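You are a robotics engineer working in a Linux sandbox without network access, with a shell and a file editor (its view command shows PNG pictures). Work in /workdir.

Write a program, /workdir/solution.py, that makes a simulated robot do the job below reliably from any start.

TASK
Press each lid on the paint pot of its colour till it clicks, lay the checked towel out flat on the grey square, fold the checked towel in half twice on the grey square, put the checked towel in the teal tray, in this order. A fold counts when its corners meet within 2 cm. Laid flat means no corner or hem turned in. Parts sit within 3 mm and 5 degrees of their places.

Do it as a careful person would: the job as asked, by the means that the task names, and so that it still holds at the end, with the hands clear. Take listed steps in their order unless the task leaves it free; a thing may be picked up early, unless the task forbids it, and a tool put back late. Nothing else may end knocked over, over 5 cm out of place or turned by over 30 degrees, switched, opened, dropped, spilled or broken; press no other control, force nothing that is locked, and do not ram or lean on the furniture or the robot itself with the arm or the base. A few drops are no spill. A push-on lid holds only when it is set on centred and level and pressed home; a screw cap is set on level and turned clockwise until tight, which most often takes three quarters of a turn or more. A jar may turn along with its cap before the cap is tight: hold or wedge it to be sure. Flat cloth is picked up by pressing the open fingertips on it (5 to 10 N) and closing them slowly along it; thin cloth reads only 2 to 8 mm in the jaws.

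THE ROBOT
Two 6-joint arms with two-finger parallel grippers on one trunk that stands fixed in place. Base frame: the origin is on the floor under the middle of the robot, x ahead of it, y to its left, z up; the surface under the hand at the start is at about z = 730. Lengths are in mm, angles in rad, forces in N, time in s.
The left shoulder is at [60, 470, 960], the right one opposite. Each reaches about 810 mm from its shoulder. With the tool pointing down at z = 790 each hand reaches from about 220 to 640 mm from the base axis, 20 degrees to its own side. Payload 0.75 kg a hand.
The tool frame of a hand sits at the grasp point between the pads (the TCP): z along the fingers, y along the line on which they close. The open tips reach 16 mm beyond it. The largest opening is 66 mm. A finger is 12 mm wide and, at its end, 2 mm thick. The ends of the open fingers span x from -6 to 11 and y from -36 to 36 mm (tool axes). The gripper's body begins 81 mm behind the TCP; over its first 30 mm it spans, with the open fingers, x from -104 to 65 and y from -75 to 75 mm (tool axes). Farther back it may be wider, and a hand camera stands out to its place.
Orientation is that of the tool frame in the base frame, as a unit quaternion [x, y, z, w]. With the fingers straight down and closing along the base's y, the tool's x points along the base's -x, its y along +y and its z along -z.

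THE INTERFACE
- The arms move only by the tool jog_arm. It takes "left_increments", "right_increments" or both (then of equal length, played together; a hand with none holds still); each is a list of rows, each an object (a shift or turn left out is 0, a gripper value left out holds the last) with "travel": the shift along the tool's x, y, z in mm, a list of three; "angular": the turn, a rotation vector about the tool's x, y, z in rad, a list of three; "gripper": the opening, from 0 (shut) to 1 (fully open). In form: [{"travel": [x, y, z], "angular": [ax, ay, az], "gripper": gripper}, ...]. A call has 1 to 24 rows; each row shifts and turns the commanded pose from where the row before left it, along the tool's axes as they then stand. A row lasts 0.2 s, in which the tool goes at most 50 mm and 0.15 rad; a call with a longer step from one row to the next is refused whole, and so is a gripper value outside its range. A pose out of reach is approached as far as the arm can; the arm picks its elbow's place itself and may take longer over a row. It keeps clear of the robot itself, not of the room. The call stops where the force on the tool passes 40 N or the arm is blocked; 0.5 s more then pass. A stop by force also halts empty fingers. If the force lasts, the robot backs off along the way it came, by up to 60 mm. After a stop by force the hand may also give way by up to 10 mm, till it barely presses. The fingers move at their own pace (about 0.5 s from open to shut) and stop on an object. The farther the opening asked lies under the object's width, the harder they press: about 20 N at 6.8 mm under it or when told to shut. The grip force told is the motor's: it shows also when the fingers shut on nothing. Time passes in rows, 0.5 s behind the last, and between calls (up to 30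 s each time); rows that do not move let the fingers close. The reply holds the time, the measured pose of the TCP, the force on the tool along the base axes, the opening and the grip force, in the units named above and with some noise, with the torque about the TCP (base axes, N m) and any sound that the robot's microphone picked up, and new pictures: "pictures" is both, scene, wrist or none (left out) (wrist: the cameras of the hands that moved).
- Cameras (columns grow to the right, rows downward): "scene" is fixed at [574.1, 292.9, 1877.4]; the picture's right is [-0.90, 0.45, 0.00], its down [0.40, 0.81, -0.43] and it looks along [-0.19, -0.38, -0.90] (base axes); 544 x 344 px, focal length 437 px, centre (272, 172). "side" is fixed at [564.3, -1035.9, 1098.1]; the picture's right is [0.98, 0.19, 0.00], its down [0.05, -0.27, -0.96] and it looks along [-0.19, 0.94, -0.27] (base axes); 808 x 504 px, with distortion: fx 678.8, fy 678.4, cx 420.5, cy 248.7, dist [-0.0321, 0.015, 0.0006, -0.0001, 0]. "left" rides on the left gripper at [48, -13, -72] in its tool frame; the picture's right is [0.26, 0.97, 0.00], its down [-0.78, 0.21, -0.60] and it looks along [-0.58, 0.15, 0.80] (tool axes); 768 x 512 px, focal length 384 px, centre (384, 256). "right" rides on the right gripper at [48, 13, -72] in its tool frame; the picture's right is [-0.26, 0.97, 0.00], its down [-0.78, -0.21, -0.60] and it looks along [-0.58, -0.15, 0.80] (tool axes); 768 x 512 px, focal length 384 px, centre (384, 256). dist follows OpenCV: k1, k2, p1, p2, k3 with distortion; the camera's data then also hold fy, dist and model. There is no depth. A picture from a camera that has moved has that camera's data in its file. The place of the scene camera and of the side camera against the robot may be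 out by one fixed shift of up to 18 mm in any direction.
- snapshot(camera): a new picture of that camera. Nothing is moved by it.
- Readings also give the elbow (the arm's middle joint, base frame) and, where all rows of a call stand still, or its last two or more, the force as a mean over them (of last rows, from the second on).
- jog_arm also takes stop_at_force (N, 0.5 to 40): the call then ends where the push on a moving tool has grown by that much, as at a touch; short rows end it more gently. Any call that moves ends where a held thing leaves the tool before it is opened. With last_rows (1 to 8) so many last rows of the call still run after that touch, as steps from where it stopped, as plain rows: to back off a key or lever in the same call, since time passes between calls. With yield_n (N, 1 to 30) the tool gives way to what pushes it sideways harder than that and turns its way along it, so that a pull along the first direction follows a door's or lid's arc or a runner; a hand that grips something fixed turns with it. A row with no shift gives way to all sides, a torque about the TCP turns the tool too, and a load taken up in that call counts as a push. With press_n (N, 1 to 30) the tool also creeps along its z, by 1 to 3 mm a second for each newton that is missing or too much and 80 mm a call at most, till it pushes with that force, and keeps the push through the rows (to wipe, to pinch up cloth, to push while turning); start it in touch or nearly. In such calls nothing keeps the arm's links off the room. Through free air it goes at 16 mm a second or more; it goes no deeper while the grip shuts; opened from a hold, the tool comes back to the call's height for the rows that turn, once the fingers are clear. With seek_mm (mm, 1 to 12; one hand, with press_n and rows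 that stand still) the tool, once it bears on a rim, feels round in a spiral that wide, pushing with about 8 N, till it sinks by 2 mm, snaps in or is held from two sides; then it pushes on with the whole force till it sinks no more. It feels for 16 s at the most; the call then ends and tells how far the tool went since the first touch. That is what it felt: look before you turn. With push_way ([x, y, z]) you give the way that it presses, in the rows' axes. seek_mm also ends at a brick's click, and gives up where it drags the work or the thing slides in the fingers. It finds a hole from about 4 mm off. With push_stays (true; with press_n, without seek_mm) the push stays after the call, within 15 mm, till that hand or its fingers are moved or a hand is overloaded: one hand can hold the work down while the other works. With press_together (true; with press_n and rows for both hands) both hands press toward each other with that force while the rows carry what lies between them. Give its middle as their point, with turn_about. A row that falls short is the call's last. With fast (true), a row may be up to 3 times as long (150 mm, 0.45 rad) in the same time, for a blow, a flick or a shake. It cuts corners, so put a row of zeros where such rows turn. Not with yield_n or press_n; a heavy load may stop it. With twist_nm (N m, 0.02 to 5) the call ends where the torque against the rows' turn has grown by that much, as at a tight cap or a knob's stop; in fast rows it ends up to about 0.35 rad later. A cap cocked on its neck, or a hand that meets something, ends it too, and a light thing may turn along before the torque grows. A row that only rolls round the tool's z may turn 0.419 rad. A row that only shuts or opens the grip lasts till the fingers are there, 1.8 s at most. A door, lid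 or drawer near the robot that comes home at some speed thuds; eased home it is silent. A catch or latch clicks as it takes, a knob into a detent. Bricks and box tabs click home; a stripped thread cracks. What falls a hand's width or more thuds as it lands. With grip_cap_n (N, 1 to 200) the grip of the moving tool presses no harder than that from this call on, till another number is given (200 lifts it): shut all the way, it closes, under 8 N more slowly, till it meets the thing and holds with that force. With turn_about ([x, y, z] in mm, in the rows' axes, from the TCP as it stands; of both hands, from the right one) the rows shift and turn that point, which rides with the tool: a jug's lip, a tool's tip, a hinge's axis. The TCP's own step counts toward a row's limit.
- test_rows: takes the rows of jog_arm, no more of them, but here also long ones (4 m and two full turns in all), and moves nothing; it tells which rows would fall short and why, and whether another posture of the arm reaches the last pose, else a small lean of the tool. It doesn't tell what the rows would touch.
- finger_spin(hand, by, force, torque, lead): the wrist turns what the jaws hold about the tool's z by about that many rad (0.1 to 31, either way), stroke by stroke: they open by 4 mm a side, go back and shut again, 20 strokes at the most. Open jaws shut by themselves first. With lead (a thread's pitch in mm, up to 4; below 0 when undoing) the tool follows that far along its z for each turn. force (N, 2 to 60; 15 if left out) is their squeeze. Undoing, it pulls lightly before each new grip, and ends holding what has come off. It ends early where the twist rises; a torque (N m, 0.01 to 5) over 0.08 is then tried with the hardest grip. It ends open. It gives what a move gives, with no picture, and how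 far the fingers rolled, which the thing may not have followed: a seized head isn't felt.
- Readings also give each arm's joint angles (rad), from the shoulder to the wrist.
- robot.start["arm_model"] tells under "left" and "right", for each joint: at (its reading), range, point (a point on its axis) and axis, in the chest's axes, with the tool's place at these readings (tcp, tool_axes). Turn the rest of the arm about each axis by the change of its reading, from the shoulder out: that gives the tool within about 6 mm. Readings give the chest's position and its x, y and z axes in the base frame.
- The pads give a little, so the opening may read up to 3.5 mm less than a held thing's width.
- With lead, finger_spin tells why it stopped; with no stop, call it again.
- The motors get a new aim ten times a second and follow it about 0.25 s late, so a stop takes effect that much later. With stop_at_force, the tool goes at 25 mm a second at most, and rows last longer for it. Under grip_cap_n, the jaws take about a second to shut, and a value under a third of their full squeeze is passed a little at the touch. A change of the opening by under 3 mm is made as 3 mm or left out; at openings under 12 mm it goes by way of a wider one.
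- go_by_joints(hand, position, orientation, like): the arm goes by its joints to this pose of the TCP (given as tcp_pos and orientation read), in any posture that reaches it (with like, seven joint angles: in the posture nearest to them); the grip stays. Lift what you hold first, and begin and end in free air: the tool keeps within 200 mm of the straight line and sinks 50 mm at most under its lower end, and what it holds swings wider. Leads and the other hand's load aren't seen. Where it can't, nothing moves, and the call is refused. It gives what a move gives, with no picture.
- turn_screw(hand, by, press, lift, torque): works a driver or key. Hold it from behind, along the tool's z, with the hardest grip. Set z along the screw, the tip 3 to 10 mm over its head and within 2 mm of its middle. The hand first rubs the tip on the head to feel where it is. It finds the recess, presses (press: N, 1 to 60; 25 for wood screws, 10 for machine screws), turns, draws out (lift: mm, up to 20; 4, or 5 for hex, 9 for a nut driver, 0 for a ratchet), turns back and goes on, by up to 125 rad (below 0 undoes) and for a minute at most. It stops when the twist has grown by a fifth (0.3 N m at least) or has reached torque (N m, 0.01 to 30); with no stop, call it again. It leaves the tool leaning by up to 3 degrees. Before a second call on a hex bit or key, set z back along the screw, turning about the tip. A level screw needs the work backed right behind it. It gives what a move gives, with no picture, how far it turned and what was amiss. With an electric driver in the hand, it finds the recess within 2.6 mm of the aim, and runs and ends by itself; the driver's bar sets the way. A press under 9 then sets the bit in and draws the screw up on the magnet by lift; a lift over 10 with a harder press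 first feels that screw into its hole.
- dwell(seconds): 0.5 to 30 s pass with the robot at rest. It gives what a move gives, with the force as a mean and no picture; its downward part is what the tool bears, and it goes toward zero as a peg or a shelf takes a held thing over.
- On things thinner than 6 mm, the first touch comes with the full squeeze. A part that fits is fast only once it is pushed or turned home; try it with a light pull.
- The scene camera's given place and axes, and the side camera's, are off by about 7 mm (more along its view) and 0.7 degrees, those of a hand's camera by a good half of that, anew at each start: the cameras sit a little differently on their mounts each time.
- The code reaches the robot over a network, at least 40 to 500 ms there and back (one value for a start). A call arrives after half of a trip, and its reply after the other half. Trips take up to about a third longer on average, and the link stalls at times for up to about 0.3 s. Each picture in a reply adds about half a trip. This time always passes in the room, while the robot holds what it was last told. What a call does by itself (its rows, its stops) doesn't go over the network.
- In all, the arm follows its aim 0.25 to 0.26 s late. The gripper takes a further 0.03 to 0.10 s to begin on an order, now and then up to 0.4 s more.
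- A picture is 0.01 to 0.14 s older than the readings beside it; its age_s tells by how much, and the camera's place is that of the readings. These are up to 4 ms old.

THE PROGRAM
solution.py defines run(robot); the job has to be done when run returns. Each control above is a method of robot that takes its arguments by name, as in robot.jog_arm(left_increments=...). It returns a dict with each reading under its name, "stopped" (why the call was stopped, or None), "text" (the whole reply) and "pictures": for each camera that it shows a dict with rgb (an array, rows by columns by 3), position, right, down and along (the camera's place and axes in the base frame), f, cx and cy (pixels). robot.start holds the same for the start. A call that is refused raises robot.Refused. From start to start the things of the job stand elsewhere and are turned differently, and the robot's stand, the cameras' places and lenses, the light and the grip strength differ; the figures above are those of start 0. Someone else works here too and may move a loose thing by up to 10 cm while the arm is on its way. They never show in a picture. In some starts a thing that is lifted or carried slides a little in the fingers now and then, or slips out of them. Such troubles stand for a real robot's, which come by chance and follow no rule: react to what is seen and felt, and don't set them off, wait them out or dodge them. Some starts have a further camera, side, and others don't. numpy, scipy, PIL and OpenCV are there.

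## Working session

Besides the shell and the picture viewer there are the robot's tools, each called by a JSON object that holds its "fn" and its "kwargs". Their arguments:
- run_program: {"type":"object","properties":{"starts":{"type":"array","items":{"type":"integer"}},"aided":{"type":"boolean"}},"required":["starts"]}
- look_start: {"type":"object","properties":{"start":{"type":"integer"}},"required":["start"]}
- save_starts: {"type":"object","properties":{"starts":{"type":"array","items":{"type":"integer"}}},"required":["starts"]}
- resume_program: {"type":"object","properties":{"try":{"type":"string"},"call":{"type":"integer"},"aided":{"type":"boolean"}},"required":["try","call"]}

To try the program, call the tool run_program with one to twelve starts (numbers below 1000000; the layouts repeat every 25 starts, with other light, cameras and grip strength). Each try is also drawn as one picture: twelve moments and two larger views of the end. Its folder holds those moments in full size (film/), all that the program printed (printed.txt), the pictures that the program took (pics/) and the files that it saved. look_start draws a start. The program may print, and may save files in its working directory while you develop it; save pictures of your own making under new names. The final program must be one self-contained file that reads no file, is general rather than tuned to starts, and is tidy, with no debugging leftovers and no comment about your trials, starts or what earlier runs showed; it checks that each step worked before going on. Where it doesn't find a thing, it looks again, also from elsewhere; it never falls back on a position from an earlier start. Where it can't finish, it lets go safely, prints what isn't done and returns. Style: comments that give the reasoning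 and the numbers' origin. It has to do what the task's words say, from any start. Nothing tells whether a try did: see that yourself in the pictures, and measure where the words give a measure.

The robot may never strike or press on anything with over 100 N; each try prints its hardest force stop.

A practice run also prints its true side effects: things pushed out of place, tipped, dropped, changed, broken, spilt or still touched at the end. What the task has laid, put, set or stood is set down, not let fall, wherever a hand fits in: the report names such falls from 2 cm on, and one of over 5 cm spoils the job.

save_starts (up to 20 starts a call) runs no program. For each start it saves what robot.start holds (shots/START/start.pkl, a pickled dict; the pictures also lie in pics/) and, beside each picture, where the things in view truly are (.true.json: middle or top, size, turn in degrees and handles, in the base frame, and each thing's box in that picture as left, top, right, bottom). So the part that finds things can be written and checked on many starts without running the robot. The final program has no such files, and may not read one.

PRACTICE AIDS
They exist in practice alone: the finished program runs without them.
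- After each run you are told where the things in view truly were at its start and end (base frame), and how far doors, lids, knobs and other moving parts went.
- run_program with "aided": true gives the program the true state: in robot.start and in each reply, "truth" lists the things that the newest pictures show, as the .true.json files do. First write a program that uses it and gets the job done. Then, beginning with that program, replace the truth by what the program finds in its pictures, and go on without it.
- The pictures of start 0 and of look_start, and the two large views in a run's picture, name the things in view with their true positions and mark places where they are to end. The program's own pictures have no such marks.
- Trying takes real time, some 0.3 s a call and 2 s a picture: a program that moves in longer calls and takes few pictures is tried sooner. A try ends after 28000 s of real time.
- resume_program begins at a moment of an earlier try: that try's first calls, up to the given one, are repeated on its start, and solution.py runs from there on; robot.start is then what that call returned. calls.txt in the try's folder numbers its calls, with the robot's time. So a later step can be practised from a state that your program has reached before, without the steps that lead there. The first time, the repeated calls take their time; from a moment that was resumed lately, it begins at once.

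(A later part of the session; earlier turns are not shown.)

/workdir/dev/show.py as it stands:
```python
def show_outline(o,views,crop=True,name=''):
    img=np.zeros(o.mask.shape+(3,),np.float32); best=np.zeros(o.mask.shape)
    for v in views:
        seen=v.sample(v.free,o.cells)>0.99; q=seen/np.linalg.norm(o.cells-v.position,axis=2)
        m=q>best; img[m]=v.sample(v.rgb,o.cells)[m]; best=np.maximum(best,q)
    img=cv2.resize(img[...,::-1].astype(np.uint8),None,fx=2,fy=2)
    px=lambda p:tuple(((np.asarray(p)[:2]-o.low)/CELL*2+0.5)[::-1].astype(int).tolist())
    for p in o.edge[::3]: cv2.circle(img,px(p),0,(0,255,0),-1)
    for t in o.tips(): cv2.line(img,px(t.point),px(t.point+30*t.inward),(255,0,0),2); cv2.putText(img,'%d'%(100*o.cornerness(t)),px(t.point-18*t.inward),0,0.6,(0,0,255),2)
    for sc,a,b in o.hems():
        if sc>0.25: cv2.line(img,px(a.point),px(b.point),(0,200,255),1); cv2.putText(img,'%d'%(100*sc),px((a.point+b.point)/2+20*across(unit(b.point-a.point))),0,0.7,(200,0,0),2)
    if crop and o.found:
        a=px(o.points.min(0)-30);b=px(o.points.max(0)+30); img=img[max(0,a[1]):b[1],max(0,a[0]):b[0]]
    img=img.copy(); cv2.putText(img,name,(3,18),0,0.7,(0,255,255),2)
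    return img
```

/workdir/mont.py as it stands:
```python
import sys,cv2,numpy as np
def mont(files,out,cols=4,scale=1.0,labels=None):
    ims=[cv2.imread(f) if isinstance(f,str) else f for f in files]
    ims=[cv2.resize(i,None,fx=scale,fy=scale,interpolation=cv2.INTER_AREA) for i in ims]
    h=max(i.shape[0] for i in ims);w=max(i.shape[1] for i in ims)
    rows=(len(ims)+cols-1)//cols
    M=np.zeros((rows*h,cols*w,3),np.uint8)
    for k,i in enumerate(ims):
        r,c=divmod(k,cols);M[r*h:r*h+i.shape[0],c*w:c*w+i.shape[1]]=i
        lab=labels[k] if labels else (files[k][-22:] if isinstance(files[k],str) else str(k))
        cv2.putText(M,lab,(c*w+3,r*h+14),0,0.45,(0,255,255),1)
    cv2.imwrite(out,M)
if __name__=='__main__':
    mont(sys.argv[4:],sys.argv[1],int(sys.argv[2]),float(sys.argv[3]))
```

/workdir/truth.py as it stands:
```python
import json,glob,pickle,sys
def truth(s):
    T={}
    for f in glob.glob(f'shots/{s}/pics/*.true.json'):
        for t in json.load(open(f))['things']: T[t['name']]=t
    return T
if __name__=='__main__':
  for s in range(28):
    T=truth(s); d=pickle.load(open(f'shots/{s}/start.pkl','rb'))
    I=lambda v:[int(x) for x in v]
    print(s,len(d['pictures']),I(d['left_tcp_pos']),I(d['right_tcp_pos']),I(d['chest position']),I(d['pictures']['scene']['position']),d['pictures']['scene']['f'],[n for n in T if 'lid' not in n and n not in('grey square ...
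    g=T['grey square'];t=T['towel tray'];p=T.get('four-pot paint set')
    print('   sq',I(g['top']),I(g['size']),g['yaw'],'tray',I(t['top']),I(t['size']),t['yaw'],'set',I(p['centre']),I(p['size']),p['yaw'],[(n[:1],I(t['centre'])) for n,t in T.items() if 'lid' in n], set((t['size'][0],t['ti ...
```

```bash
cd /workdir; for d in runs/074_start*; do echo "== $d"; grep -E "TOWEL|HEMS|DRAG|NEAR|LAY|PAIRS|SHAPE|STOP" $d/log.txt | sed -e 's/\[\[.*\]\] //' -e 's/edges.*//' -e 's/TOWEL //' -e 's/\(\.[0-9][0-9]\)[0-9]*/\1/g' | awk '{ if ($2=="step0") printf "%s s0=%s | ", $1,$3; else if ($2=="drawn") printf "dr=%s ", $3; else if ($2=="hem") printf ""; else if ($2=="laid") printf "laid=%s ", $3; else if ($1=="HEMS") printf "\n%s ", $0; else printf "%s ", substr($0,1,130) }'; echo; done | cut -c1-330
```

```text
== runs/074_start0

HEMS 0.28 [0.18, 0.0] [] dr=0.23 #41 s0=0.26 | 
HEMS 0.28 [0.0, 0.36, 0.26] [] dr=0.22 #63 s0=0.24 | 
HEMS 0.19 [0.14, 0.0] [] dr=0.46 #116 s0=0.55 | 
HEMS 0.55 [0.73, 0.01] [0.75] LAY True 386.96 101.96 62.0 laid=0.78 #157 s0=0.93 | SHAPE [275. 395.] off [  3.4 -11.4  -4.5  -7. ] dent 12.2 wave 13.2 area 0.97 sq 0.89 [57.5 20.5] [337.7 425.2] SHAPE [275. 395.] off [  3.4 -11.4  -4.5  -7. ] dent 12.2 wave 13.2 area 0.97 sq 0.89 [57.5 20.5] [337.7 425.2] SHAPE [275. 395.] off [
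HEMS 0.98 [0.65, 0.92] [0.72] LAY False 23.96 305.0 55.0 laid=0.82 #224 s0=0.94 | SHAPE [275. 395.] off [ -3.2 -14.1   3.   -7.7] dent 12.8 wave 11.3 area 0.96 sq 0.93 [77.   8.5] [348.  407.5] SHAPE [275. 395.] off [ -3.2 -14.1   3.   -7.7] dent 12.8 wave 11.3 area 0.96 sq 0.93 [77.   8.5] [348.  407.5] SHAPE [275. 395.] off [ 
HEMS 0.99 [0.8, 0.96] [1.14] LAY True 386.96 101.96 62.0 laid=0.78 #294 s0=0.86 | SHAPE [275. 395.] off [  4.3 -21.4  -5.4 -56.7] dent 7.3 wave 25.1 area 0.86 sq 0.90 [54.5 31. ] [311.  449.5] SHAPE [275. 395.] off [  4.3 -21.4  -5.4 -56.7] dent 7.3 wave 25.1 area 0.86 sq 0.90 [54.5 31. ] [311.  449.5] 
HEMS 0.86 [0.89, 0.82] [0.98] LAY False 23.96 305.0 55.0 laid=0.79 #337 s0=0.9 | SHAPE [275. 395.] off [  2.5 -33.3   2.9 -16.8] dent 11.2 wave 14.6 area 0.92 sq 0.92 [92.  26.5] [356.  428.3] #345 step3 0.9 758.0  PAIRS step3 [252, 254, 395, 364, 466, 444] 
== runs/074_start1

HEMS 0.26 [0.0, 0.0] [] dr=0.36 #47 s0=0.38 | 
HEMS 0.39 [0.03, 0.07, 0.18, 0.0] [] dr=0.34 #92 s0=0.44 | 
HEMS 0.43 [0.27] [] dr=0.39 #142 s0=0.46 | 
HEMS 0.46 [0.42, 0.81, 0.38] [0.43, 0.82] LAY True 334.15 49.15 62.0 laid=0.51 #181 s0=0.58 | 
HEMS 0.58 [0.54, 0.0] [] dr=0.26 #208 s0=0.27 | 
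HEMS 0.26 [] [] dr=0.28 #234 s0=0.29 | 
HEMS 0.28 [] [] #244 take/pinch/touch l t=456/1260 [279.3 391.3 735.7] roll 0.1 lean 0 F [-2  1 10] w 49.4 0.2 STOP  the force on the tool changed dr=0.18 #259 s0=0.19 | 
HEMS 0.2 [] [] dr=0.25 #283 s0=0.27 | 
HEMS 0.25 [0.45, 0.0, 0.1, 0.37, 0.27] [] dr=0.35 #330 s0=0.34 | 
HEMS 0.36 [0.0, 0.01, 0.53, 0.09, 0.0, 0.08] [] dr=0.53 #353 s0=0.54 | 
HEMS 0.56 [0.11, 0.03, 0.01] [] dr=0.4 #401 s0=0.58 | #409 step3 0.58 744.0  PAIRS step3 [257, 258, 369, 355, 483, 134] 
== runs/074_start12

HEMS 0.29 [0.0, 0.03, 0.0, 0.0] [] dr=0.31 #47 s0=0.32 | 
HEMS 0.31 [0.71, 0.72, 0.26, 0.19, 0.0, 0.54, 0.05] [] dr=0.34 #82 spread/show_ears/stretch l t=169/396 [327.6 423.  995.3] roll -0.0 lean 0 F [1 0 0] w 1.7 14.1 STOP  the held thing left the t #82 spread/show_ears/stretch r t=169/396 [325.9  58.5 992.5] roll -16.1 lean 25 F [ 0 -2 -1] w 0.0 0.1 STOP  the held thing left t #87 s
HEMS 0.16 [] [] dr=0.32 #113 s0=0.33 | 
HEMS 0.32 [0.23, 0.01, 0.0] [] dr=0.33 #139 s0=0.33 | 
HEMS 0.32 [0.01, 0.0, 0.66, 0.08, 0.74, 0.21, 0.0, 0.0, 0.01, 0.01, 0.0, 0.6] [] #156 draw_out/carry/shift l t=325/823 [ 315.6   49.4 1054. ] roll 23.6 lean 24 F [ 0 -1  0] w 0.0 18.4 STOP  the held thing left t dr=0.28 #160 s0=0.28 | 
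HEMS 0.28 [] [] dr=0.31 #182 s0=0.32 | 
HEMS 0.32 [0.02, 0.72, 0.37, 0.81, 0.7, 0.0, 0.11] [] dr=0.37 #229 s0=0.48 | 
HEMS 0.49 [0.03, 0.32, 0.0, 0.65] [0.66] #239 s0=0.48 | 
HEMS 0.49 [0.02, 0.4, 0.0, 0.69] [] dr=0.34 #263 s0=0.34 | 
HEMS 0.34 [0.0, 0.24, 0.06] [] dr=0.34 #313 s0=0.43 | 
HEMS 0.42 [0.23, 0.2] [] dr=0.42 #340 s0=0.43 | 
HEMS 0.42 [0.01, 0.39] [] dr=0.36 #390 s0=0.42 | #398 step3 0.42 764.0  PAIRS step3 [144, 200, 295, 350, 462, 161] 
== runs/074_start17

HEMS 0.3 [0.0, 0.0] [] dr=0.32 #41 s0=0.35 | 
HEMS 0.33 [0.06, 0.03, 0.28, 0.01, 0.0, 0.05, 0.01] [] dr=0.34 #65 s0=0.36 | 
HEMS 0.37 [0.0, 0.07, 0.07, 0.44, 0.35] [] dr=0.44 #112 s0=0.56 | 
HEMS 0.55 [0.14, 0.78] [0.79] LAY True 315.0 30 62.0 laid=0.64 #152 s0=0.75 | 
HEMS 0.76 [0.53, 0.0, 0.71, 0.0] [0.63] LAY False -35 250.0 20.0 laid=0.61 #190 s0=0.68 | 
HEMS 0.67 [0.0, 0.0, 0.04, 0.0, 0.52, 0.0, 0.0, 0.0, 0.0, 0.13, 0.51, 0.51, 0.0, 0.0] [0.57, 0.54] LAY True 315.0 30 62.0 laid=0.59 #230 s0=0.67 | 
HEMS 0.68 [0.67, 0.0, 0.0, 0.0] [0.78] NEAR #244 s0=0.71 | 
HEMS 0.7 [0.0, 0.0, 0.0, 0.75, 0.0, 0.0, 0.0, 0.0, 0.14, 0.01, 0.0] [0.85] LAY False -35 250.0 20.0 laid=0.64 #283 s0=0.7 | 
HEMS 0.71 [0.0, 0.0, 0.0, 0.01, 0.06, 0.0, 0.16, 0.0, 0.0, 0.0, 0.82, 0.01, 0.0, 0.0, 0.0, 0.0] [0.92] LAY True 315.0 30 62.0 laid=0.7 #328 s0=0.78 | 
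HEMS 0.78 [0.0, 0.71, 0.0, 0.0, 0.63, 0.0] [0.82] NEAR #342 s0=0.79 | 
HEMS 0.78 [0.0, 0.73, 0.0, 0.0, 0.61, 0.0] [0.83] dr=0.48 #368 s0=0.49 | 
HEMS 0.5 [0.0, 0.0, 0.0] [] dr=0.48 #413 s0=0.52 | #419 step3 0.52 756.0  PAIRS step3 [100, 182, 365, 357, 303, 371] 
== runs/074_start19

HEMS 0.29 [0.0, 0.0, 0.0, 0.0] [] dr=0.32 #41 s0=0.34 | 
HEMS 0.32 [0.0, 0.1, 0.0, 0.06, 0.01] [] dr=0.41 #96 s0=0.56 | 
HEMS 0.56 [0.0, 0.08, 0.06, 0.18, 0.0] [] dr=0.44 #123 s0=0.44 | 
HEMS 0.43 [0.12, 0.19, 0.01] [] dr=0.3 #173 s0=0.42 | 
HEMS 0.42 [0.15, 0.15] [] dr=0.48 #198 s0=0.49 | 
HEMS 0.49 [0.01, 0.55, 0.0] [0.65] LAY True 339.74 54.74 48.0 laid=0.51 #241 s0=0.6 | 
HEMS 0.58 [0.47, 0.65, 0.0] [] dr=0.41 #289 s0=0.59 | 
HEMS 0.61 [0.02, 0.13, 0.32, 0.66, 0.0, 0.0] [0.79] NEAR #303 s0=0.64 | 
HEMS 0.66 [0.02, 0.06, 0.03, 0.81] [0.87] LAY True 339.74 54.74 48.0 laid=0.8 #340 s0=0.92 | SHAPE [275. 395.] off [ -4.6 -32.4  -5.6   3.3] dent 15.5 wave 22.8 area 0.94 sq 0.95 [12.5 -3.1] [287.  405.9] SHAPE [275. 395.] off [ -4.6 -32.4  -5.6   3.3] dent 15.5 wave 22.8 area 0.94 sq 0.95 [12.5 -3.1] [287.  405.9] 
HEMS 0.94 [0.92, 0.93] [1.04] LAY False -23.25 210.0 50.0 laid=0.69 #382 s0=0.79 | #390 step3 0.79 764.0  PAIRS step3 [240, 206, 390, 346, 439, 419] 
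== runs/074_start2

HEMS 0.26 [] [] dr=0.34 #41 s0=0.36 | 
HEMS 0.38 [0.0, 0.03, 0.0, 0.0, 0.21, 0.23, 0.3, 0.32, 0.33, 0.62] [] dr=0.41 #87 s0=0.53 | 
HEMS 0.52 [0.73, 0.35] [0.74] LAY True 333.68 48.68 66.0 laid=0.6 #129 s0=0.7 | 
HEMS 0.7 [0.02, 0.0, 0.01, 0.0, 0.54, 0.0] [] dr=0.51 #154 s0=0.53 | 
HEMS 0.54 [0.06] [] dr=0.34 #200 s0=0.38 | 
HEMS 0.39 [0.0, 0.29, 0.08, 0.0, 0.27, 0.15, 0.01, 0.12, 0.08] [] dr=0.42 #250 s0=0.46 | 
HEMS 0.47 [0.07, 0.15, 0.05, 0.0, 0.47, 0.0, 0.33, 0.45] [0.58, 0.5] LAY True 333.68 48.68 66.0 laid=0.45 #293 s0=0.54 | 
HEMS 0.55 [0.01, 0.01, 0.61, 0.0] [] dr=0.5 #346 s0=0.59 | 
HEMS 0.6 [0.12, 0.0, 0.0, 0.1] [] dr=0.39 #397 s0=0.54 | 
HEMS 0.54 [0.0, 0.07, 0.07, 0.05] [] dr=0.43 #430 s0=0.44 | #435 step3 0.44 776.0  PAIRS step3 [125, 126, 272, 248, 154, 374] 
== runs/074_start23

HEMS 0.24 [0.0, 0.0, 0.01] [] dr=0.39 #45 s0=0.41 | 
HEMS 0.41 [0.04, 0.0, 0.01, 0.0, 0.0] [] dr=0.33 #93 s0=0.39 | 
HEMS 0.39 [0.18, 0.58] [] dr=0.52 #152 s0=0.44 | 
HEMS 0.45 [0.08, 0.06] [] dr=0.35 #194 s0=0.52 | 
HEMS 0.51 [0.27, 0.37, 0.12, 0.1, 0.0, 0.0] [] dr=0.32 #244 s0=0.38 | 
HEMS 0.38 [0.71, 0.58] [] dr=0.4 #271 s0=0.43 | 
HEMS 0.45 [0.0, 0.61, 0.45, 0.19] [0.71, 0.45] NEAR #283 s0=0.45 | 
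HEMS 0.46 [0.0, 0.0, 0.63, 0.01, 0.0, 0.0] [0.72] #311 spread/lay_by_hem/stretch l t=611/1613 [ 424.7  362.7 1032.2] roll 0.4 lean 1 F [ 0  1 -1] w 0.0 0.1 STOP  the held thing lef #311 spread/lay_by_hem/stretch r t=611/1613 [ 419.6   12.6 1029. ] roll -17.4 lean 32 F [-1 -1 -2] w 2.2 17.3 STOP  the held thing LAY True 315.0 30 
HEMS 0.3 [0.04, 0.46, 0.04, 0.0] [] dr=0.39 #342 s0=0.4 | 
HEMS 0.4 [0.04, 0.05, 0.02] [] dr=0.33 #391 s0=0.51 | #397 step3 0.51 755.0  PAIRS step3 [178, 219, 317, 350, 480, 149] 
== runs/074_start24

HEMS 0.22 [] [] dr=0.32 #47 s0=0.33 | 
HEMS 0.31 [0.05, 0.0, 0.04, 0.09, 0.0, 0.06, 0.21] [] dr=0.37 #71 s0=0.39 | 
HEMS 0.38 [0.02, 0.0, 0.08, 0.2, 0.11, 0.03] [] #84 take/pinch/caught l t=192/444 [310.  172.  743.3] roll 0.7 lean 1 F [-1  1 -2] w 0.0 20.8 STOP  the held thing left the tool;  dr=0.53 #104 s0=0.57 | 
HEMS 0.58 [0.0, 0.0, 0.06, 0.15, 0.0, 0.03, 0.0] [] #117 take/pinch/caught l t=264/634 [394.7 122.4 741.6] roll 0.6 lean 1 F [ 0  0 -2] w 0.0 23.8 STOP  the held thing left the tool; dr=0.47 #161 s0=0.57 | 
HEMS 0.57 [0.0, 0.15, 0.66] [0.7] LAY True 333.44 48.44 90.0 laid=0.72 #203 s0=0.79 | 
HEMS 0.79 [0.96, 0.56, 0.82] [1.14] NEAR #217 s0=0.82 | 
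HEMS 0.82 [0.95, 0.58, 0.86] [1.1] LAY False -29.55 220.0 100.0 laid=0.79 #258 s0=0.88 | SHAPE [275. 395.] off [ -2.5  -4.4  -2.6 -53.4] dent 16.1 wave 7.2 area 0.89 sq 0.94 [ 8. 67.] [276.5 472. ] SHAPE [275. 395.] off [ -2.5  -4.4  -2.6 -53.4] dent 16.1 wave 7.2 area 0.89 sq 0.94 [ 8. 67.] [276.5 472. ] 
HEMS 0.89 [0.78, 0.93] [1.11] LAY True 333.44 48.44 90.0 laid=0.81 #302 s0=0.96 | SHAPE [275. 395.] off [  5.9 -15.8  -5.8 -11.3] dent 6.1 wave 4.0 area 0.96 sq 0.96 [ 2.3 53.5] [271.7 455.2] SHAPE [275. 395.] off [  5.9 -15.8  -5.8 -11.3] dent 6.1 wave 4.0 area 0.96 sq 0.96 [ 2.3 53.5] [271.7 455.2] SHAPE [275. 395.] off [  5.9
== runs/074_start7

HEMS 0.24 [] [] dr=0.3 #45 s0=0.32 | 
HEMS 0.32 [0.08, 0.01, 0.0, 0.0, 0.01, 0.0, 0.0] [] dr=0.35 #93 s0=0.46 | 
HEMS 0.47 [0.01, 0.22, 0.06] [] dr=0.48 #145 s0=0.56 | 
HEMS 0.58 [0.35, 0.0] [] dr=0.27 #170 s0=0.28 | 
HEMS 0.28 [0.0, 0.11] [] dr=0.41 #217 s0=0.34 | 
HEMS 0.36 [0.1, 0.06, 0.1, 0.03, 0.13] [] dr=0.19 #242 s0=0.19 | 
HEMS 0.2 [] [] dr=0.19 #268 s0=0.2 | 
HEMS 0.19 [] [] dr=0.34 #316 s0=0.54 | 
HEMS 0.56 [0.34, 0.34] [] dr=0.33 #343 s0=0.35 | 
HEMS 0.36 [0.0, 0.0, 0.05, 0.01, 0.0, 0.19] [] dr=0.26 #368 s0=0.28 | 
HEMS 0.28 [0.0, 0.15, 0.0, 0.0] [] dr=0.43 #416 s0=0.52 | #424 step3 0.52 757.0  PAIRS step3 [109, 270, 353, 315, 218, 380] 
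== runs/074_start8

HEMS 0.3 [0.0, 0.01, 0.35, 0.01, 0.0] [] dr=0.28 #43 s0=0.32 | 
HEMS 0.31 [0.0, 0.03, 0.0, 0.01, 0.0, 0.0] [] dr=0.46 #99 s0=0.54 | 
HEMS 0.56 [0.63, 0.04] [0.63] NEAR #111 s0=0.54 | 
HEMS 0.56 [0.05, 0.05] [] dr=0.41 #158 s0=0.53 | 
HEMS 0.54 [0.55, 0.74] [0.56, 0.76] LAY True 315.0 30 62.0 laid=0.84 #198 s0=0.93 | SHAPE [275. 395.] off [-28.4  -3.    3.5 -17.7] dent 4.8 wave 7.0 area 0.94 sq 0.85 [-18.1  13. ] [282.4 423.8] SHAPE [275. 395.] off [-28.4  -3.    3.5 -17.7] dent 4.8 wave 7.0 area 0.94 sq 0.85 [-18.1  13. ] [282.4 423.8] SHAPE [275. 395.] off 
HEMS 0.5 [0.0, 0.93, 0.0, 0.01, 0.82, 0.01] [1.09, 0.92] LAY False -35 250.0 30.0 laid=0.43 #293 s0=0.54 | 
HEMS 0.53 [0.78, 0.0, 0.0, 0.01, 0.67, 0.24, 0.0] [] dr=0.4 #320 s0=0.4 | 
HEMS 0.41 [0.01, 0.0, 0.72, 0.01, 0.01, 0.13, 0.0, 0.0] [] #333 take/pinch/caught l t=650/1706 [358.7 169.5 742.2] roll 1.1 lean 1 F [ 0  0 -3] w 0.0 3.3 STOP  the held thing left the tool; dr=0.43 #354 s0=0.44 | #360 step3 0.44 776.0  PAIRS step3 [53, 35, 369, 374, 346, 393] 
```

```bash
cd /workdir; for s in 24 0 8; do echo == $s; grep -E "TOWEL|HEMS|DRAG|NEAR|LAY|PAIRS|SHAPE|STOP|PINCH|TAUT" runs/074_start$s/log.txt | uniq | sed -e 's/edges.*//' -e 's/\(\.[0-9][0-9]\)[0-9]*/\1/g' -e 's/, /,/g' | awk '/LAY/{f=1} f' | cut -c1-150 | tail -42; done; cat hemsheet.py
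```

```text
== 24
NEAR
#217 TOWEL step0 [[245,79,1],[7,36,7],[-25,423,-2],[172,468,1]] 0.82 748.0 
HEMS 0.82 [0.95,0.58,0.86] [1.1]
PINCH left [152.  431.3] twist 0 2.4 15.4
PINCH right [208.7 109.3] twist -30 2.2 16.2
TAUT 341 [10.7  9.9 10.9 13.7 20.8]
#247 TOWEL hem [[131,72,282],[116,60,77],[145,441,80],[154,459,286]] 0.08 1044.0 
LAY False -29.55 220.0 100.0
#252 TOWEL laid [[215,78,1],[11,61,7],[13,451,1],[222,464,1]] 0.79 756.0 
#258 TOWEL step0 [[266,74,1],[8,86,7],[55,471,1],[274,462,2]] 0.88 754.0 
SHAPE [275. 395.] off [ -2.5  -4.4  -2.6 -53.4] dent 16.1 wave 7.2 area 0.89 sq 0.94 [ 8. 67.] [276.5 472. ]
HEMS 0.89 [0.78,0.93] [1.11]
PINCH left [ 86.  436.7] twist 0 2.6 15.9
PINCH right [ 45.8 119.9] twist 0 2.4 16.0
TAUT 335 [ 9.7 10.2  9.8 12.9 21.9]
#291 TOWEL hem [[131,67,77],[123,52,279],[135,447,285],[142,452,76]] 0.07 1047.0 
LAY True 333.44 48.44 90.0
#296 TOWEL laid [[264,65,1],[46,54,4],[49,446,1],[270,454,1]] 0.81 754.0 
#302 TOWEL step0 [[265,64,1],[5,57,6],[8,451,1],[271,454,1]] 0.96 742.0 
SHAPE [275. 395.] off [  5.9 -15.8  -5.8 -11.3] dent 6.1 wave 4.0 area 0.96 sq 0.96 [ 2.3 53.5] [271.7 455.2]
DRAG [ 2.3 53.5]
SHAPE [275. 395.] off [  5.9 -15.8  -5.8 -11.3] dent 6.1 wave 4.0 area 0.96 sq 0.96 [ 2.3 53.5] [271.7 455.2]
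#316 TOWEL step0 [[317,56,1],[51,58,6],[60,443,1],[327,447,1]] 0.98 738.0 
SHAPE [275. 395.] off [-5.1 -0.8 -4.4 -1. ] dent 8.5 wave 4.6 area 0.99 sq 0.96 [50. 52.] [330.5 446.5]
PINCH left [195.  408.9] twist 0 2.2 15.0
PINCH right [187.8  90.2] twist 0 2.2 16.0
#342 TOWEL step1 [[171,52,2],[170,53,1],[142,447,1],[161,445,1]] 0.5 752.0 
PAIRS step1 [1,19,393,394,396,392]
SHAPE [137.5 395. ] off [-3.6 -9.6  7.3 -1.7] dent 13.2 wave 8.8 area 0.98 sq 0.95 [26.9 46.1] [179.  446.5]
PINCH left [ 96.1 402.9] twist 90 2.9 15.8
#360 TOWEL hooked [[172,51,3],[170,52,1],[154,68,10],[179,64,5]] 0.25 760.0 
#367 TOWEL step2 [[170,54,3],[168,55,1],[151,71,9],[177,67,5]] 0.26 759.0 
PAIRS step2 [3,26,14,24,26,15]
SHAPE [137.5 197.5] off [ 6.7 -7.6  5.6 -1.9] dent 7.8 wave 7.9 area 1.02 sq 0.92 [37.8 49. ] [183.5 254.5]
PINCH right [154.9 103.8] twist -91 5.1 16.3
#379 TOWEL pinched3 [[168,100,29],[158,101,15],[152,102,49],[175,101,50]] 0.23 780.0 
#387 TOWEL released [[409,-185,22],[392,-166,5],[388,-172,38],[411,-172,32]] 0.25 770.0 
#394 TOWEL step3 [[410,-193,12],[392,-163,5],[392,-176,15],[415,-173,15]] 0.26 761.0 
PAIRS step3 [35,23,20,16,24,27]
SHAPE [137.5 197.5] off [-23.6  -2.9  26.8   1.4] dent 11.7 wave 6.5 area 0.99 sq 0.79 [ 250.4 -203.9] [421.5  11.5]
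#399 TOWEL step3 [[410,-193,12],[392,-163,5],[392,-176,15],[415,-173,15]] 0.26 761.0 
PAIRS step3 [35,23,20,16,24,27]
== 0
#170 TOWEL step0 [[29,34,1],[285,41,1],[295,412,1],[37,424,7]] 0.95 746.0 
SHAPE [275. 395.] off [ -1.   -5.6 -15.3  -1. ] dent 16.9 wave 13.2 area 0.96 sq 0.93 [21.5 29.6] [300.  425.3]
DRAG [21.5 29.6]
SHAPE [275. 395.] off [ -1.   -5.6 -15.3  -1. ] dent 16.9 wave 13.2 area 0.96 sq 0.93 [21.5 29.6] [300.  425.3]
#186 TOWEL step0 [[58,31,1],[313,43,1],[330,408,1],[63,409,17]] 0.95 747.0 
SHAPE [275. 395.] off [-9.3 -3.  -6.4  1.9] dent 12.5 wave 11.9 area 0.98 sq 0.91 [57.5 22. ] [342.5 415. ]
HEMS 0.98 [0.65,0.92] [0.72]
PINCH left [301.  375.9] twist 0 2.4 20.4
PINCH right [295.1  71.8] twist 0 2.1 19.9
TAUT 324 [11.4 10.9 15.5 24.4]
#213 TOWEL hem [[129,17,80],[140,23,287],[156,401,291],[130,403,86]] 0.11 1051.0 
LAY False 23.96 305.0 55.0
#218 TOWEL laid [[87,12,1],[308,23,4],[312,401,1],[85,403,6]] 0.82 755.0 
#224 TOWEL step0 [[86,11,1],[325,30,1],[344,401,1],[83,403,6]] 0.94 746.0 
SHAPE [275. 395.] off [ -3.2 -14.1   3.   -7.7] dent 12.8 wave 11.3 area 0.96 sq 0.93 [77.   8.5] [348.  407.5]
DRAG [77.   8.5]
#239 TOWEL step0 [[37,23,1],[291,35,1],[294,412,1],[32,417,6]] 0.95 744.0 
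SHAPE [275. 395.] off [  0.2  -3.6 -11.8  -2. ] dent 14.4 wave 13.0 area 0.97 sq 0.92 [21.8 23.5] [304.8 418. ]
DRAG [21.8 23.5]
SHAPE [275. 395.] off [  0.2  -3.6 -11.8  -2. ] dent 14.4 wave 13.0 area 0.97 sq 0.92 [21.8 23.5] [304.8 418. ]
#255 TOWEL step0 [[65,29,1],[312,45,1],[331,413,1],[63,412,10]] 0.98 746.0 
SHAPE [275. 395.] off [-10.5  -3.5  -0.5   3. ] dent 15.1 wave 12.1 area 0.99 sq 0.92 [59.  23.5] [338. 418.]
HEMS 0.99 [0.8,0.96] [1.14]
PINCH left [ 92.2 376.9] twist 0 2.4 20.0
PINCH right [99.9 60.2] twist 0 2.4 20.2
TAUT 342 [11.3 11.1 11.2 10.9 20.5]
#283 TOWEL hem [[123,28,278],[130,37,84],[147,418,76],[121,423,291]] 0.08 1046.0 
LAY True 386.96 101.96 62.0
#288 TOWEL laid [[98,34,1],[303,36,1],[315,426,1],[102,430,1]] 0.78 757.0 
#294 TOWEL step0 [[63,32,1],[300,59,1],[268,449,1],[54,426,13]] 0.86 750.0 
SHAPE [275. 395.] off [  4.3 -21.4  -5.4 -56.7] dent 7.3 wave 25.1 area 0.86 sq 0.90 [54.5 31. ] [311.  449.5]
HEMS 0.86 [0.89,0.82] [0.98]
PINCH left [241.2 413.7] twist 0 2.4 20.7
PINCH right [272.8  91.8] twist 0 11.7 13.3
TAUT 351 [12.  11.2 10.3 11.5 14.1 23.2]
#326 TOWEL hem [[137,20,85],[139,33,273],[156,415,290],[130,410,83]] 0.08 1049.0 
LAY False 23.96 305.0 55.0
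#331 TOWEL laid [[97,29,1],[314,48,1],[311,429,1],[91,423,9]] 0.79 756.0 
#337 TOWEL step0 [[98,28,1],[348,57,1],[349,421,1],[96,423,8]] 0.9 758.0 
SHAPE [275. 395.] off [  2.5 -33.3   2.9 -16.8] dent 11.2 wave 14.6 area 0.92 sq 0.92 [92.  26.5] [356.  428.3]
#345 TOWEL step3 [[98,28,1],[348,57,1],[349,421,1],[96,423,8]] 0.9 758.0 
PAIRS step3 [252,254,395,364,466,444]
== 8
LAY True 315.0 30 62.0
#192 TOWEL laid [[232,423,5],[23,374,1],[14,46,1],[285,35,6]] 0.84 757.0 
#198 TOWEL step0 [[233,424,4],[-17,378,1],[6,16,7],[280,32,6]] 0.93 748.0 
SHAPE [275. 395.] off [-28.4  -3.    3.5 -17.7] dent 4.8 wave 7.0 area 0.94 sq 0.85 [-18.1  13. ] [282.4 423.8]
DRAG [-18.1  13. ]
SHAPE [275. 395.] off [-28.4  -3.    3.5 -17.7] dent 4.8 wave 7.0 area 0.94 sq 0.85 [-18.1  13. ] [282.4 423.8]
#213 TOWEL step0 [[325,433,4],[58,403,1],[63,44,6],[335,39,6]] 0.95 746.0 
SHAPE [275. 395.] off [-27.5  -6.    1.8  -0.5] dent 4.5 wave 7.3 area 0.96 sq 0.81 [59. 34.] [339.9 433.9]
DRAG [59. 34.]
#227 TOWEL step0 [[285,428,8],[26,396,1],[56,11,9],[327,47,5]] 0.97 742.0 
SHAPE [275. 395.] off [ -7.5   3.8 -11.3  -6. ] dent 10.1 wave 8.9 area 0.98 sq 0.88 [24.6  8.7] [328.5 429.8]
PINCH left [155.2 375. ] twist 0 2.4 16.4
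PINCH right [183.2  61.6] twist -8 2.4 17.4
#253 TOWEL step1 [[175,412,4],[171,402,3],[154,9,1],[173,17,10]] 0.51 747.0 
PAIRS step1 [10,22,395,393,403,385]
SHAPE [137.5 395. ] off [-9.6 -5.7 13.5 -2.7] dent 11.8 wave 11.3 area 0.99 sq 0.95 [35.2  8.5] [184.5 413.2]
HEMS 0.5 [0.0,0.93,0.0,0.01,0.82,0.01] [1.09,0.92]
PINCH left [148.5 375.9] twist 0 4.0 14.1
PINCH right [142.9  53.1] twist 0 2.4 15.2
TAUT 339 [10.   9.7 10.5 13.5 17.2]
#282 TOWEL hem [[141,390,310],[137,381,300],[213,69,102],[159,-4,299]] 0.29 1049.0 
LAY False -35 250.0 30.0
#287 TOWEL laid [[238,395,16],[234,386,6],[182,73,1],[254,6,1]] 0.43 762.0 
#293 TOWEL step0 [[268,397,5],[258,376,9],[182,73,1],[278,3,4]] 0.54 761.0 
HEMS 0.53 [0.78,0.0,0.0,0.01,0.67,0.24,0.0] []
PINCH left [185.1 359.7] twist 0 2.4 15.4
#315 TOWEL drawn [[156,482,1],[155,471,1],[137,186,1],[85,168,5]] 0.4 776.0 
#320 TOWEL step0 [[157,482,1],[155,474,1],[137,186,1],[85,168,5]] 0.4 776.0 
HEMS 0.41 [0.01,0.0,0.72,0.01,0.01,0.13,0.0,0.0] []
#333 take/pinch/caught l t=650/1706 [358.7 169.5 742.2] roll 1.1 lean 1 F [ 0  0 -3] w 0.0 3.3 STOP  the held thing left the tool; the commanded
PINCH left [ 78.4 210.7] twist 0 0.0 3.3
PINCH left [ 80.5 215. ] twist 0 4.4 15.4
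#349 TOWEL drawn [[31,181,1],[76,153,6],[61,525,1],[96,543,18]] 0.43 776.0 
#354 TOWEL step0 [[31,181,1],[76,153,6],[56,527,1],[86,546,5]] 0.44 776.0 
#360 TOWEL step3 [[31,181,1],[76,153,6],[56,527,1],[86,546,5]] 0.44 776.0 
PAIRS step3 [53,35,369,374,346,393]
import sys,glob,re,cv2
from mont import mont
run=sys.argv[1]; starts=sys.argv[2].split(','); lo=float(sys.argv[3]); cols=int(sys.argv[4]); sc=float(sys.argv[5])
fs=[];ls=[]
for s in starts:
    d=f'runs/{run}_start{s}'; last=None
    for l in open(d+'/log.txt'):
        if l.startswith('OUTLINE'): last=int(l.split()[1])
        if l.startswith('HEMS') and float(l.split()[1])>=lo:
            fs.append(f'{d}/o{last:03d}.png'); ls.append(f's{s} #{last} {l.split()[1]}')
mont(fs,'tmp/m.png',cols,sc,ls); print(len(fs))
```

```bash
cd /workdir; python3 hemsheet.py 074 0,1,2,7,8,12,17,19,23,24 0.45 9 0.33
```

```text
48
```

View /workdir/tmp/m.png

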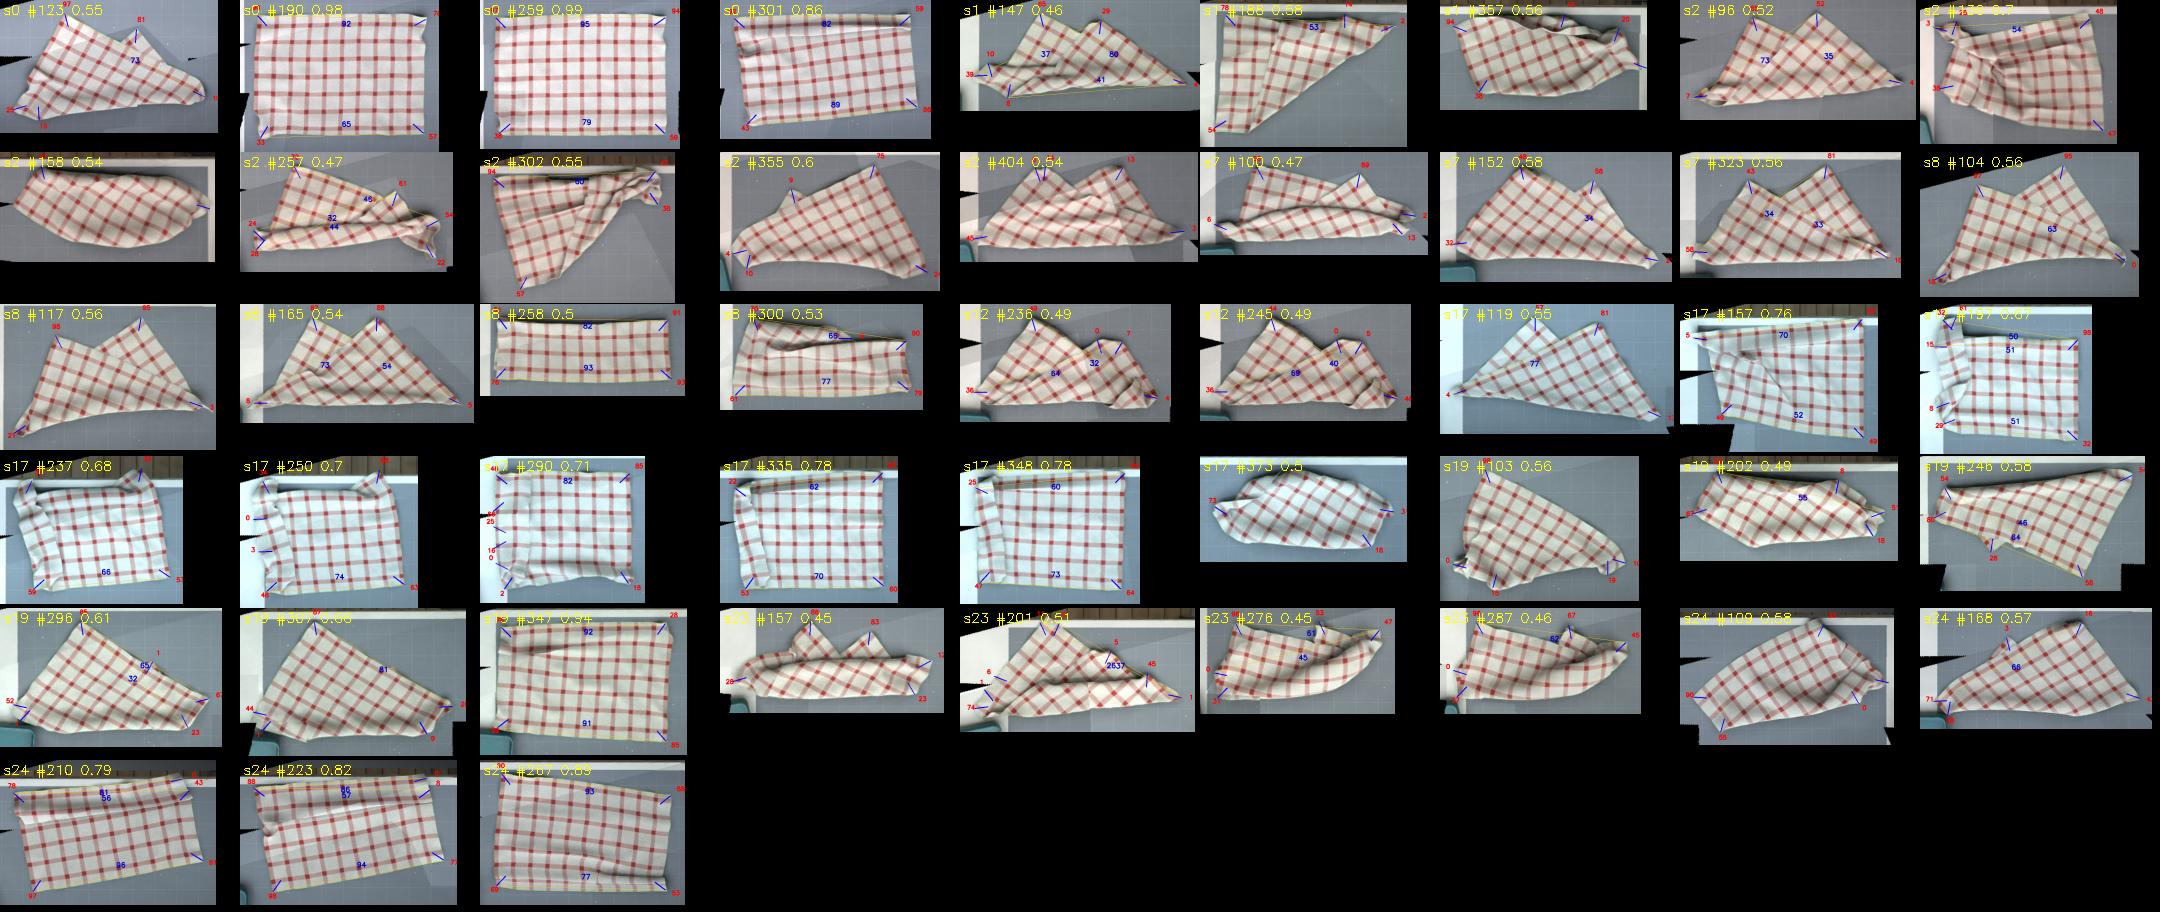

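```bash
cd /workdir; ls runs/074_start0/o*.png runs/074_start8/o*.png runs/074_start24/o*.png | sed 's/.*start//' | tr '\n' ' '; cat mont.py; cat lib.py
```

```text
0/o023.png 0/o025.png 0/o043.png 0/o045.png 0/o060.png 0/o068.png 0/o071.png 0/o086.png 0/o088.png 0/o123.png 0/o125.png 0/o133.png 0/o162.png 0/o179.png 0/o190.png 0/o192.png 0/o200.png 0/o231.png 0/o248.png 0/o259.png 0/o261.png 0/o269.png 0/o301.png 0/o303.png 0/o311.png 0/o344.png 24/o029.png 24/o031.png 24/o051.png 24/o053.png 24/o068.png 24/o076.png 24/o078.png 24/o086.png 24/o101.png 24/o109.png 24/o111.png 24/o119.png 24/o135.png 24/o137.png 24/o168.png 24/o170.png 24/o178.png 24/o210.png 24/o223.png 24/o225.png 24/o233.png 24/o267.png 24/o269.png 24/o277.png 24/o309.png 24/o322.png 24/o347.png 24/o371.png 24/o398.png 8/o025.png 8/o027.png 8/o047.png 8/o049.png 8/o057.png 8/o072.png 8/o074.png 8/o104.png 8/o117.png 8/o119.png 8/o134.png 8/o136.png 8/o165.png 8/o167.png 8/o175.png 8/o205.png 8/o220.png 8/o233.png 8/o258.png 8/o260.png 8/o268.png 8/o300.png 8/o302.png 8/o317.png 8/o325.png 8/o327.png 8/o335.png 8/o351.png 8/o359.png import sys,cv2,numpy as np
def mont(files,out,cols=4,scale=1.0,labels=None):
    ims=[cv2.imread(f) if isinstance(f,str) else f for f in files]
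    ims=[cv2.resize(i,None,fx=scale,fy=scale,interpolation=cv2.INTER_AREA) for i in ims]
    h=max(i.shape[0] for i in ims);w=max(i.shape[1] for i in ims)
    rows=(len(ims)+cols-1)//cols
    M=np.zeros((rows*h,cols*w,3),np.uint8)
    for k,i in enumerate(ims):
        r,c=divmod(k,cols);M[r*h:r*h+i.shape[0],c*w:c*w+i.shape[1]]=i
        lab=labels[k] if labels else (files[k][-22:] if isinstance(files[k],str) else str(k))
        cv2.putText(M,lab,(c*w+3,r*h+14),0,0.45,(0,255,255),1)
    cv2.imwrite(out,M)
if __name__=='__main__':
    mont(sys.argv[4:],sys.argv[1],int(sys.argv[2]),float(sys.argv[3]))
import glob,pickle,os,numpy as np,cv2
for _p in sorted(glob.glob('/workdir/src/*.py')): exec(compile(open(_p).read(),_p,'exec'))
np.set_printoptions(precision=1,suppress=True,linewidth=220)
say=print
def trace(*a): pass
from mont import mont
from truth import truth
def start(s): return pickle.load(open(f'/workdir/shots/{s}/start.pkl','rb'))
def loadview(f):
    d=pickle.load(open(f,'rb'));rgb=cv2.imdecode(d['png'],1)[...,::-1].copy()
    v=View(dict(rgb=rgb,f=383.7,cx=384,cy=256,position=d['position'],right=d['axes'][:,0],down=d['axes'][:,1],along=d['axes'][:,2]))
    v.free=np.unpackbits(d['free']).reshape(rgb.shape[:2])>0
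    for k in('tip','hand_axes','width','reading','corner','truth'): setattr(v,k,d[k])
    return v
exec(open('/workdir/dev/show.py').read())

def outlines(run,key=None,nth=0):
    """(name, Outline) for each outline of a run, or the nth after each log line with key."""
    import re
    for d in sorted(glob.glob(f'/workdir/runs/{run}*')):
        if not os.path.exists(d+'/log.txt'): continue
        vs={int(re.search(r'v(\d+)_',f).group(1)):f for f in glob.glob(d+'/v*.pkl')}; looks=[]; want=-1 if key else 0
        for l in open(d+'/log.txt'):
            if key and re.search(key,l): want=nth
            if l.startswith('STATE'): corner=np.array(eval(l.split(' ',2)[2])['corner'])
            if l.startswith('TRAY'): n=[float(x) for x in re.findall(r'-?\d+\.?\d*',l)]; tray=Tray(corner+n[:2],heading(n[2]))
            if '/look ' in l:
                n=int(l.split()[0][1:]); looks=looks+[n] if 'view_of' in l else []
            if l.startswith('OUTLINE'):
                if want==0:
                    views=[loadview(vs[n]) for n in looks if n in vs]
                    if views: o=Outline(views,views[0].corner,tray); o.corner=views[0].corner; yield d[14:]+':'+l.split()[1],o
                if key: want-=1
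                looks=[]
def sheet(ims,cols,f='/workdir/tmp/m.png',scale=1):
    ims=[cv2.resize(i,None,fx=scale,fy=scale,interpolation=cv2.INTER_AREA) for i in ims]; rows=[]
    for k in range(0,len(ims),cols):
        h=max(i.shape[0] for i in ims[k:k+cols]); rows.append(np.hstack([np.pad(i,((0,h-i.shape[0]),(0,4),(0,0))) for i in ims[k:k+cols]]))
    w=max(r.shape[1] for r in rows); cv2.imwrite(f,np.vstack([np.pad(r,((0,2),(0,w-r.shape[1]),(0,0))) for r in rows]))

def at_hems(run,pick=None):
    """(name, Outline, line) for the outline before each HEMS line."""
    import re
    for d in sorted(glob.glob(f'/workdir/runs/{run}*')):
        vs={int(re.search(r'v(\d+)_',f).group(1)):f for f in glob.glob(d+'/v*.pkl')}; looks=[]
        for l in open(d+'/log.txt'):
            if l.startswith('STATE'): corner=np.array(eval(l.split(' ',2)[2])['corner'])
            if l.startswith('TRAY'): n=[float(x) for x in re.findall(r'-?\d+\.?\d*',l)]; tray=Tray(corner+n[:2],heading(n[2]))
            if '/look ' in l:
                n=int(l.split()[0][1:]); looks=looks+[n] if 'view_of' in l else []
            if l.startswith('OUTLINE'): last,looks=looks,[]; name=d[14:].replace('_start','s')+':'+l.split()[1]
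            if l.startswith('HEMS') and (pick is None or pick(name,l)):
                views=[loadview(vs[n]) for n in last if n in vs]; o=Outline(views,corner,tray); o.corner=corner; o.tray=tray; yield name,o,l
```

```bash
cd /workdir; python3 mont.py tmp/m.png 4 0.85 runs/074_start0/o{162,190,231,259,301,344}.png runs/074_start8/o{205,233,258}.png runs/074_start24/o{309,322,347}.png
```

```text
(no output)
```

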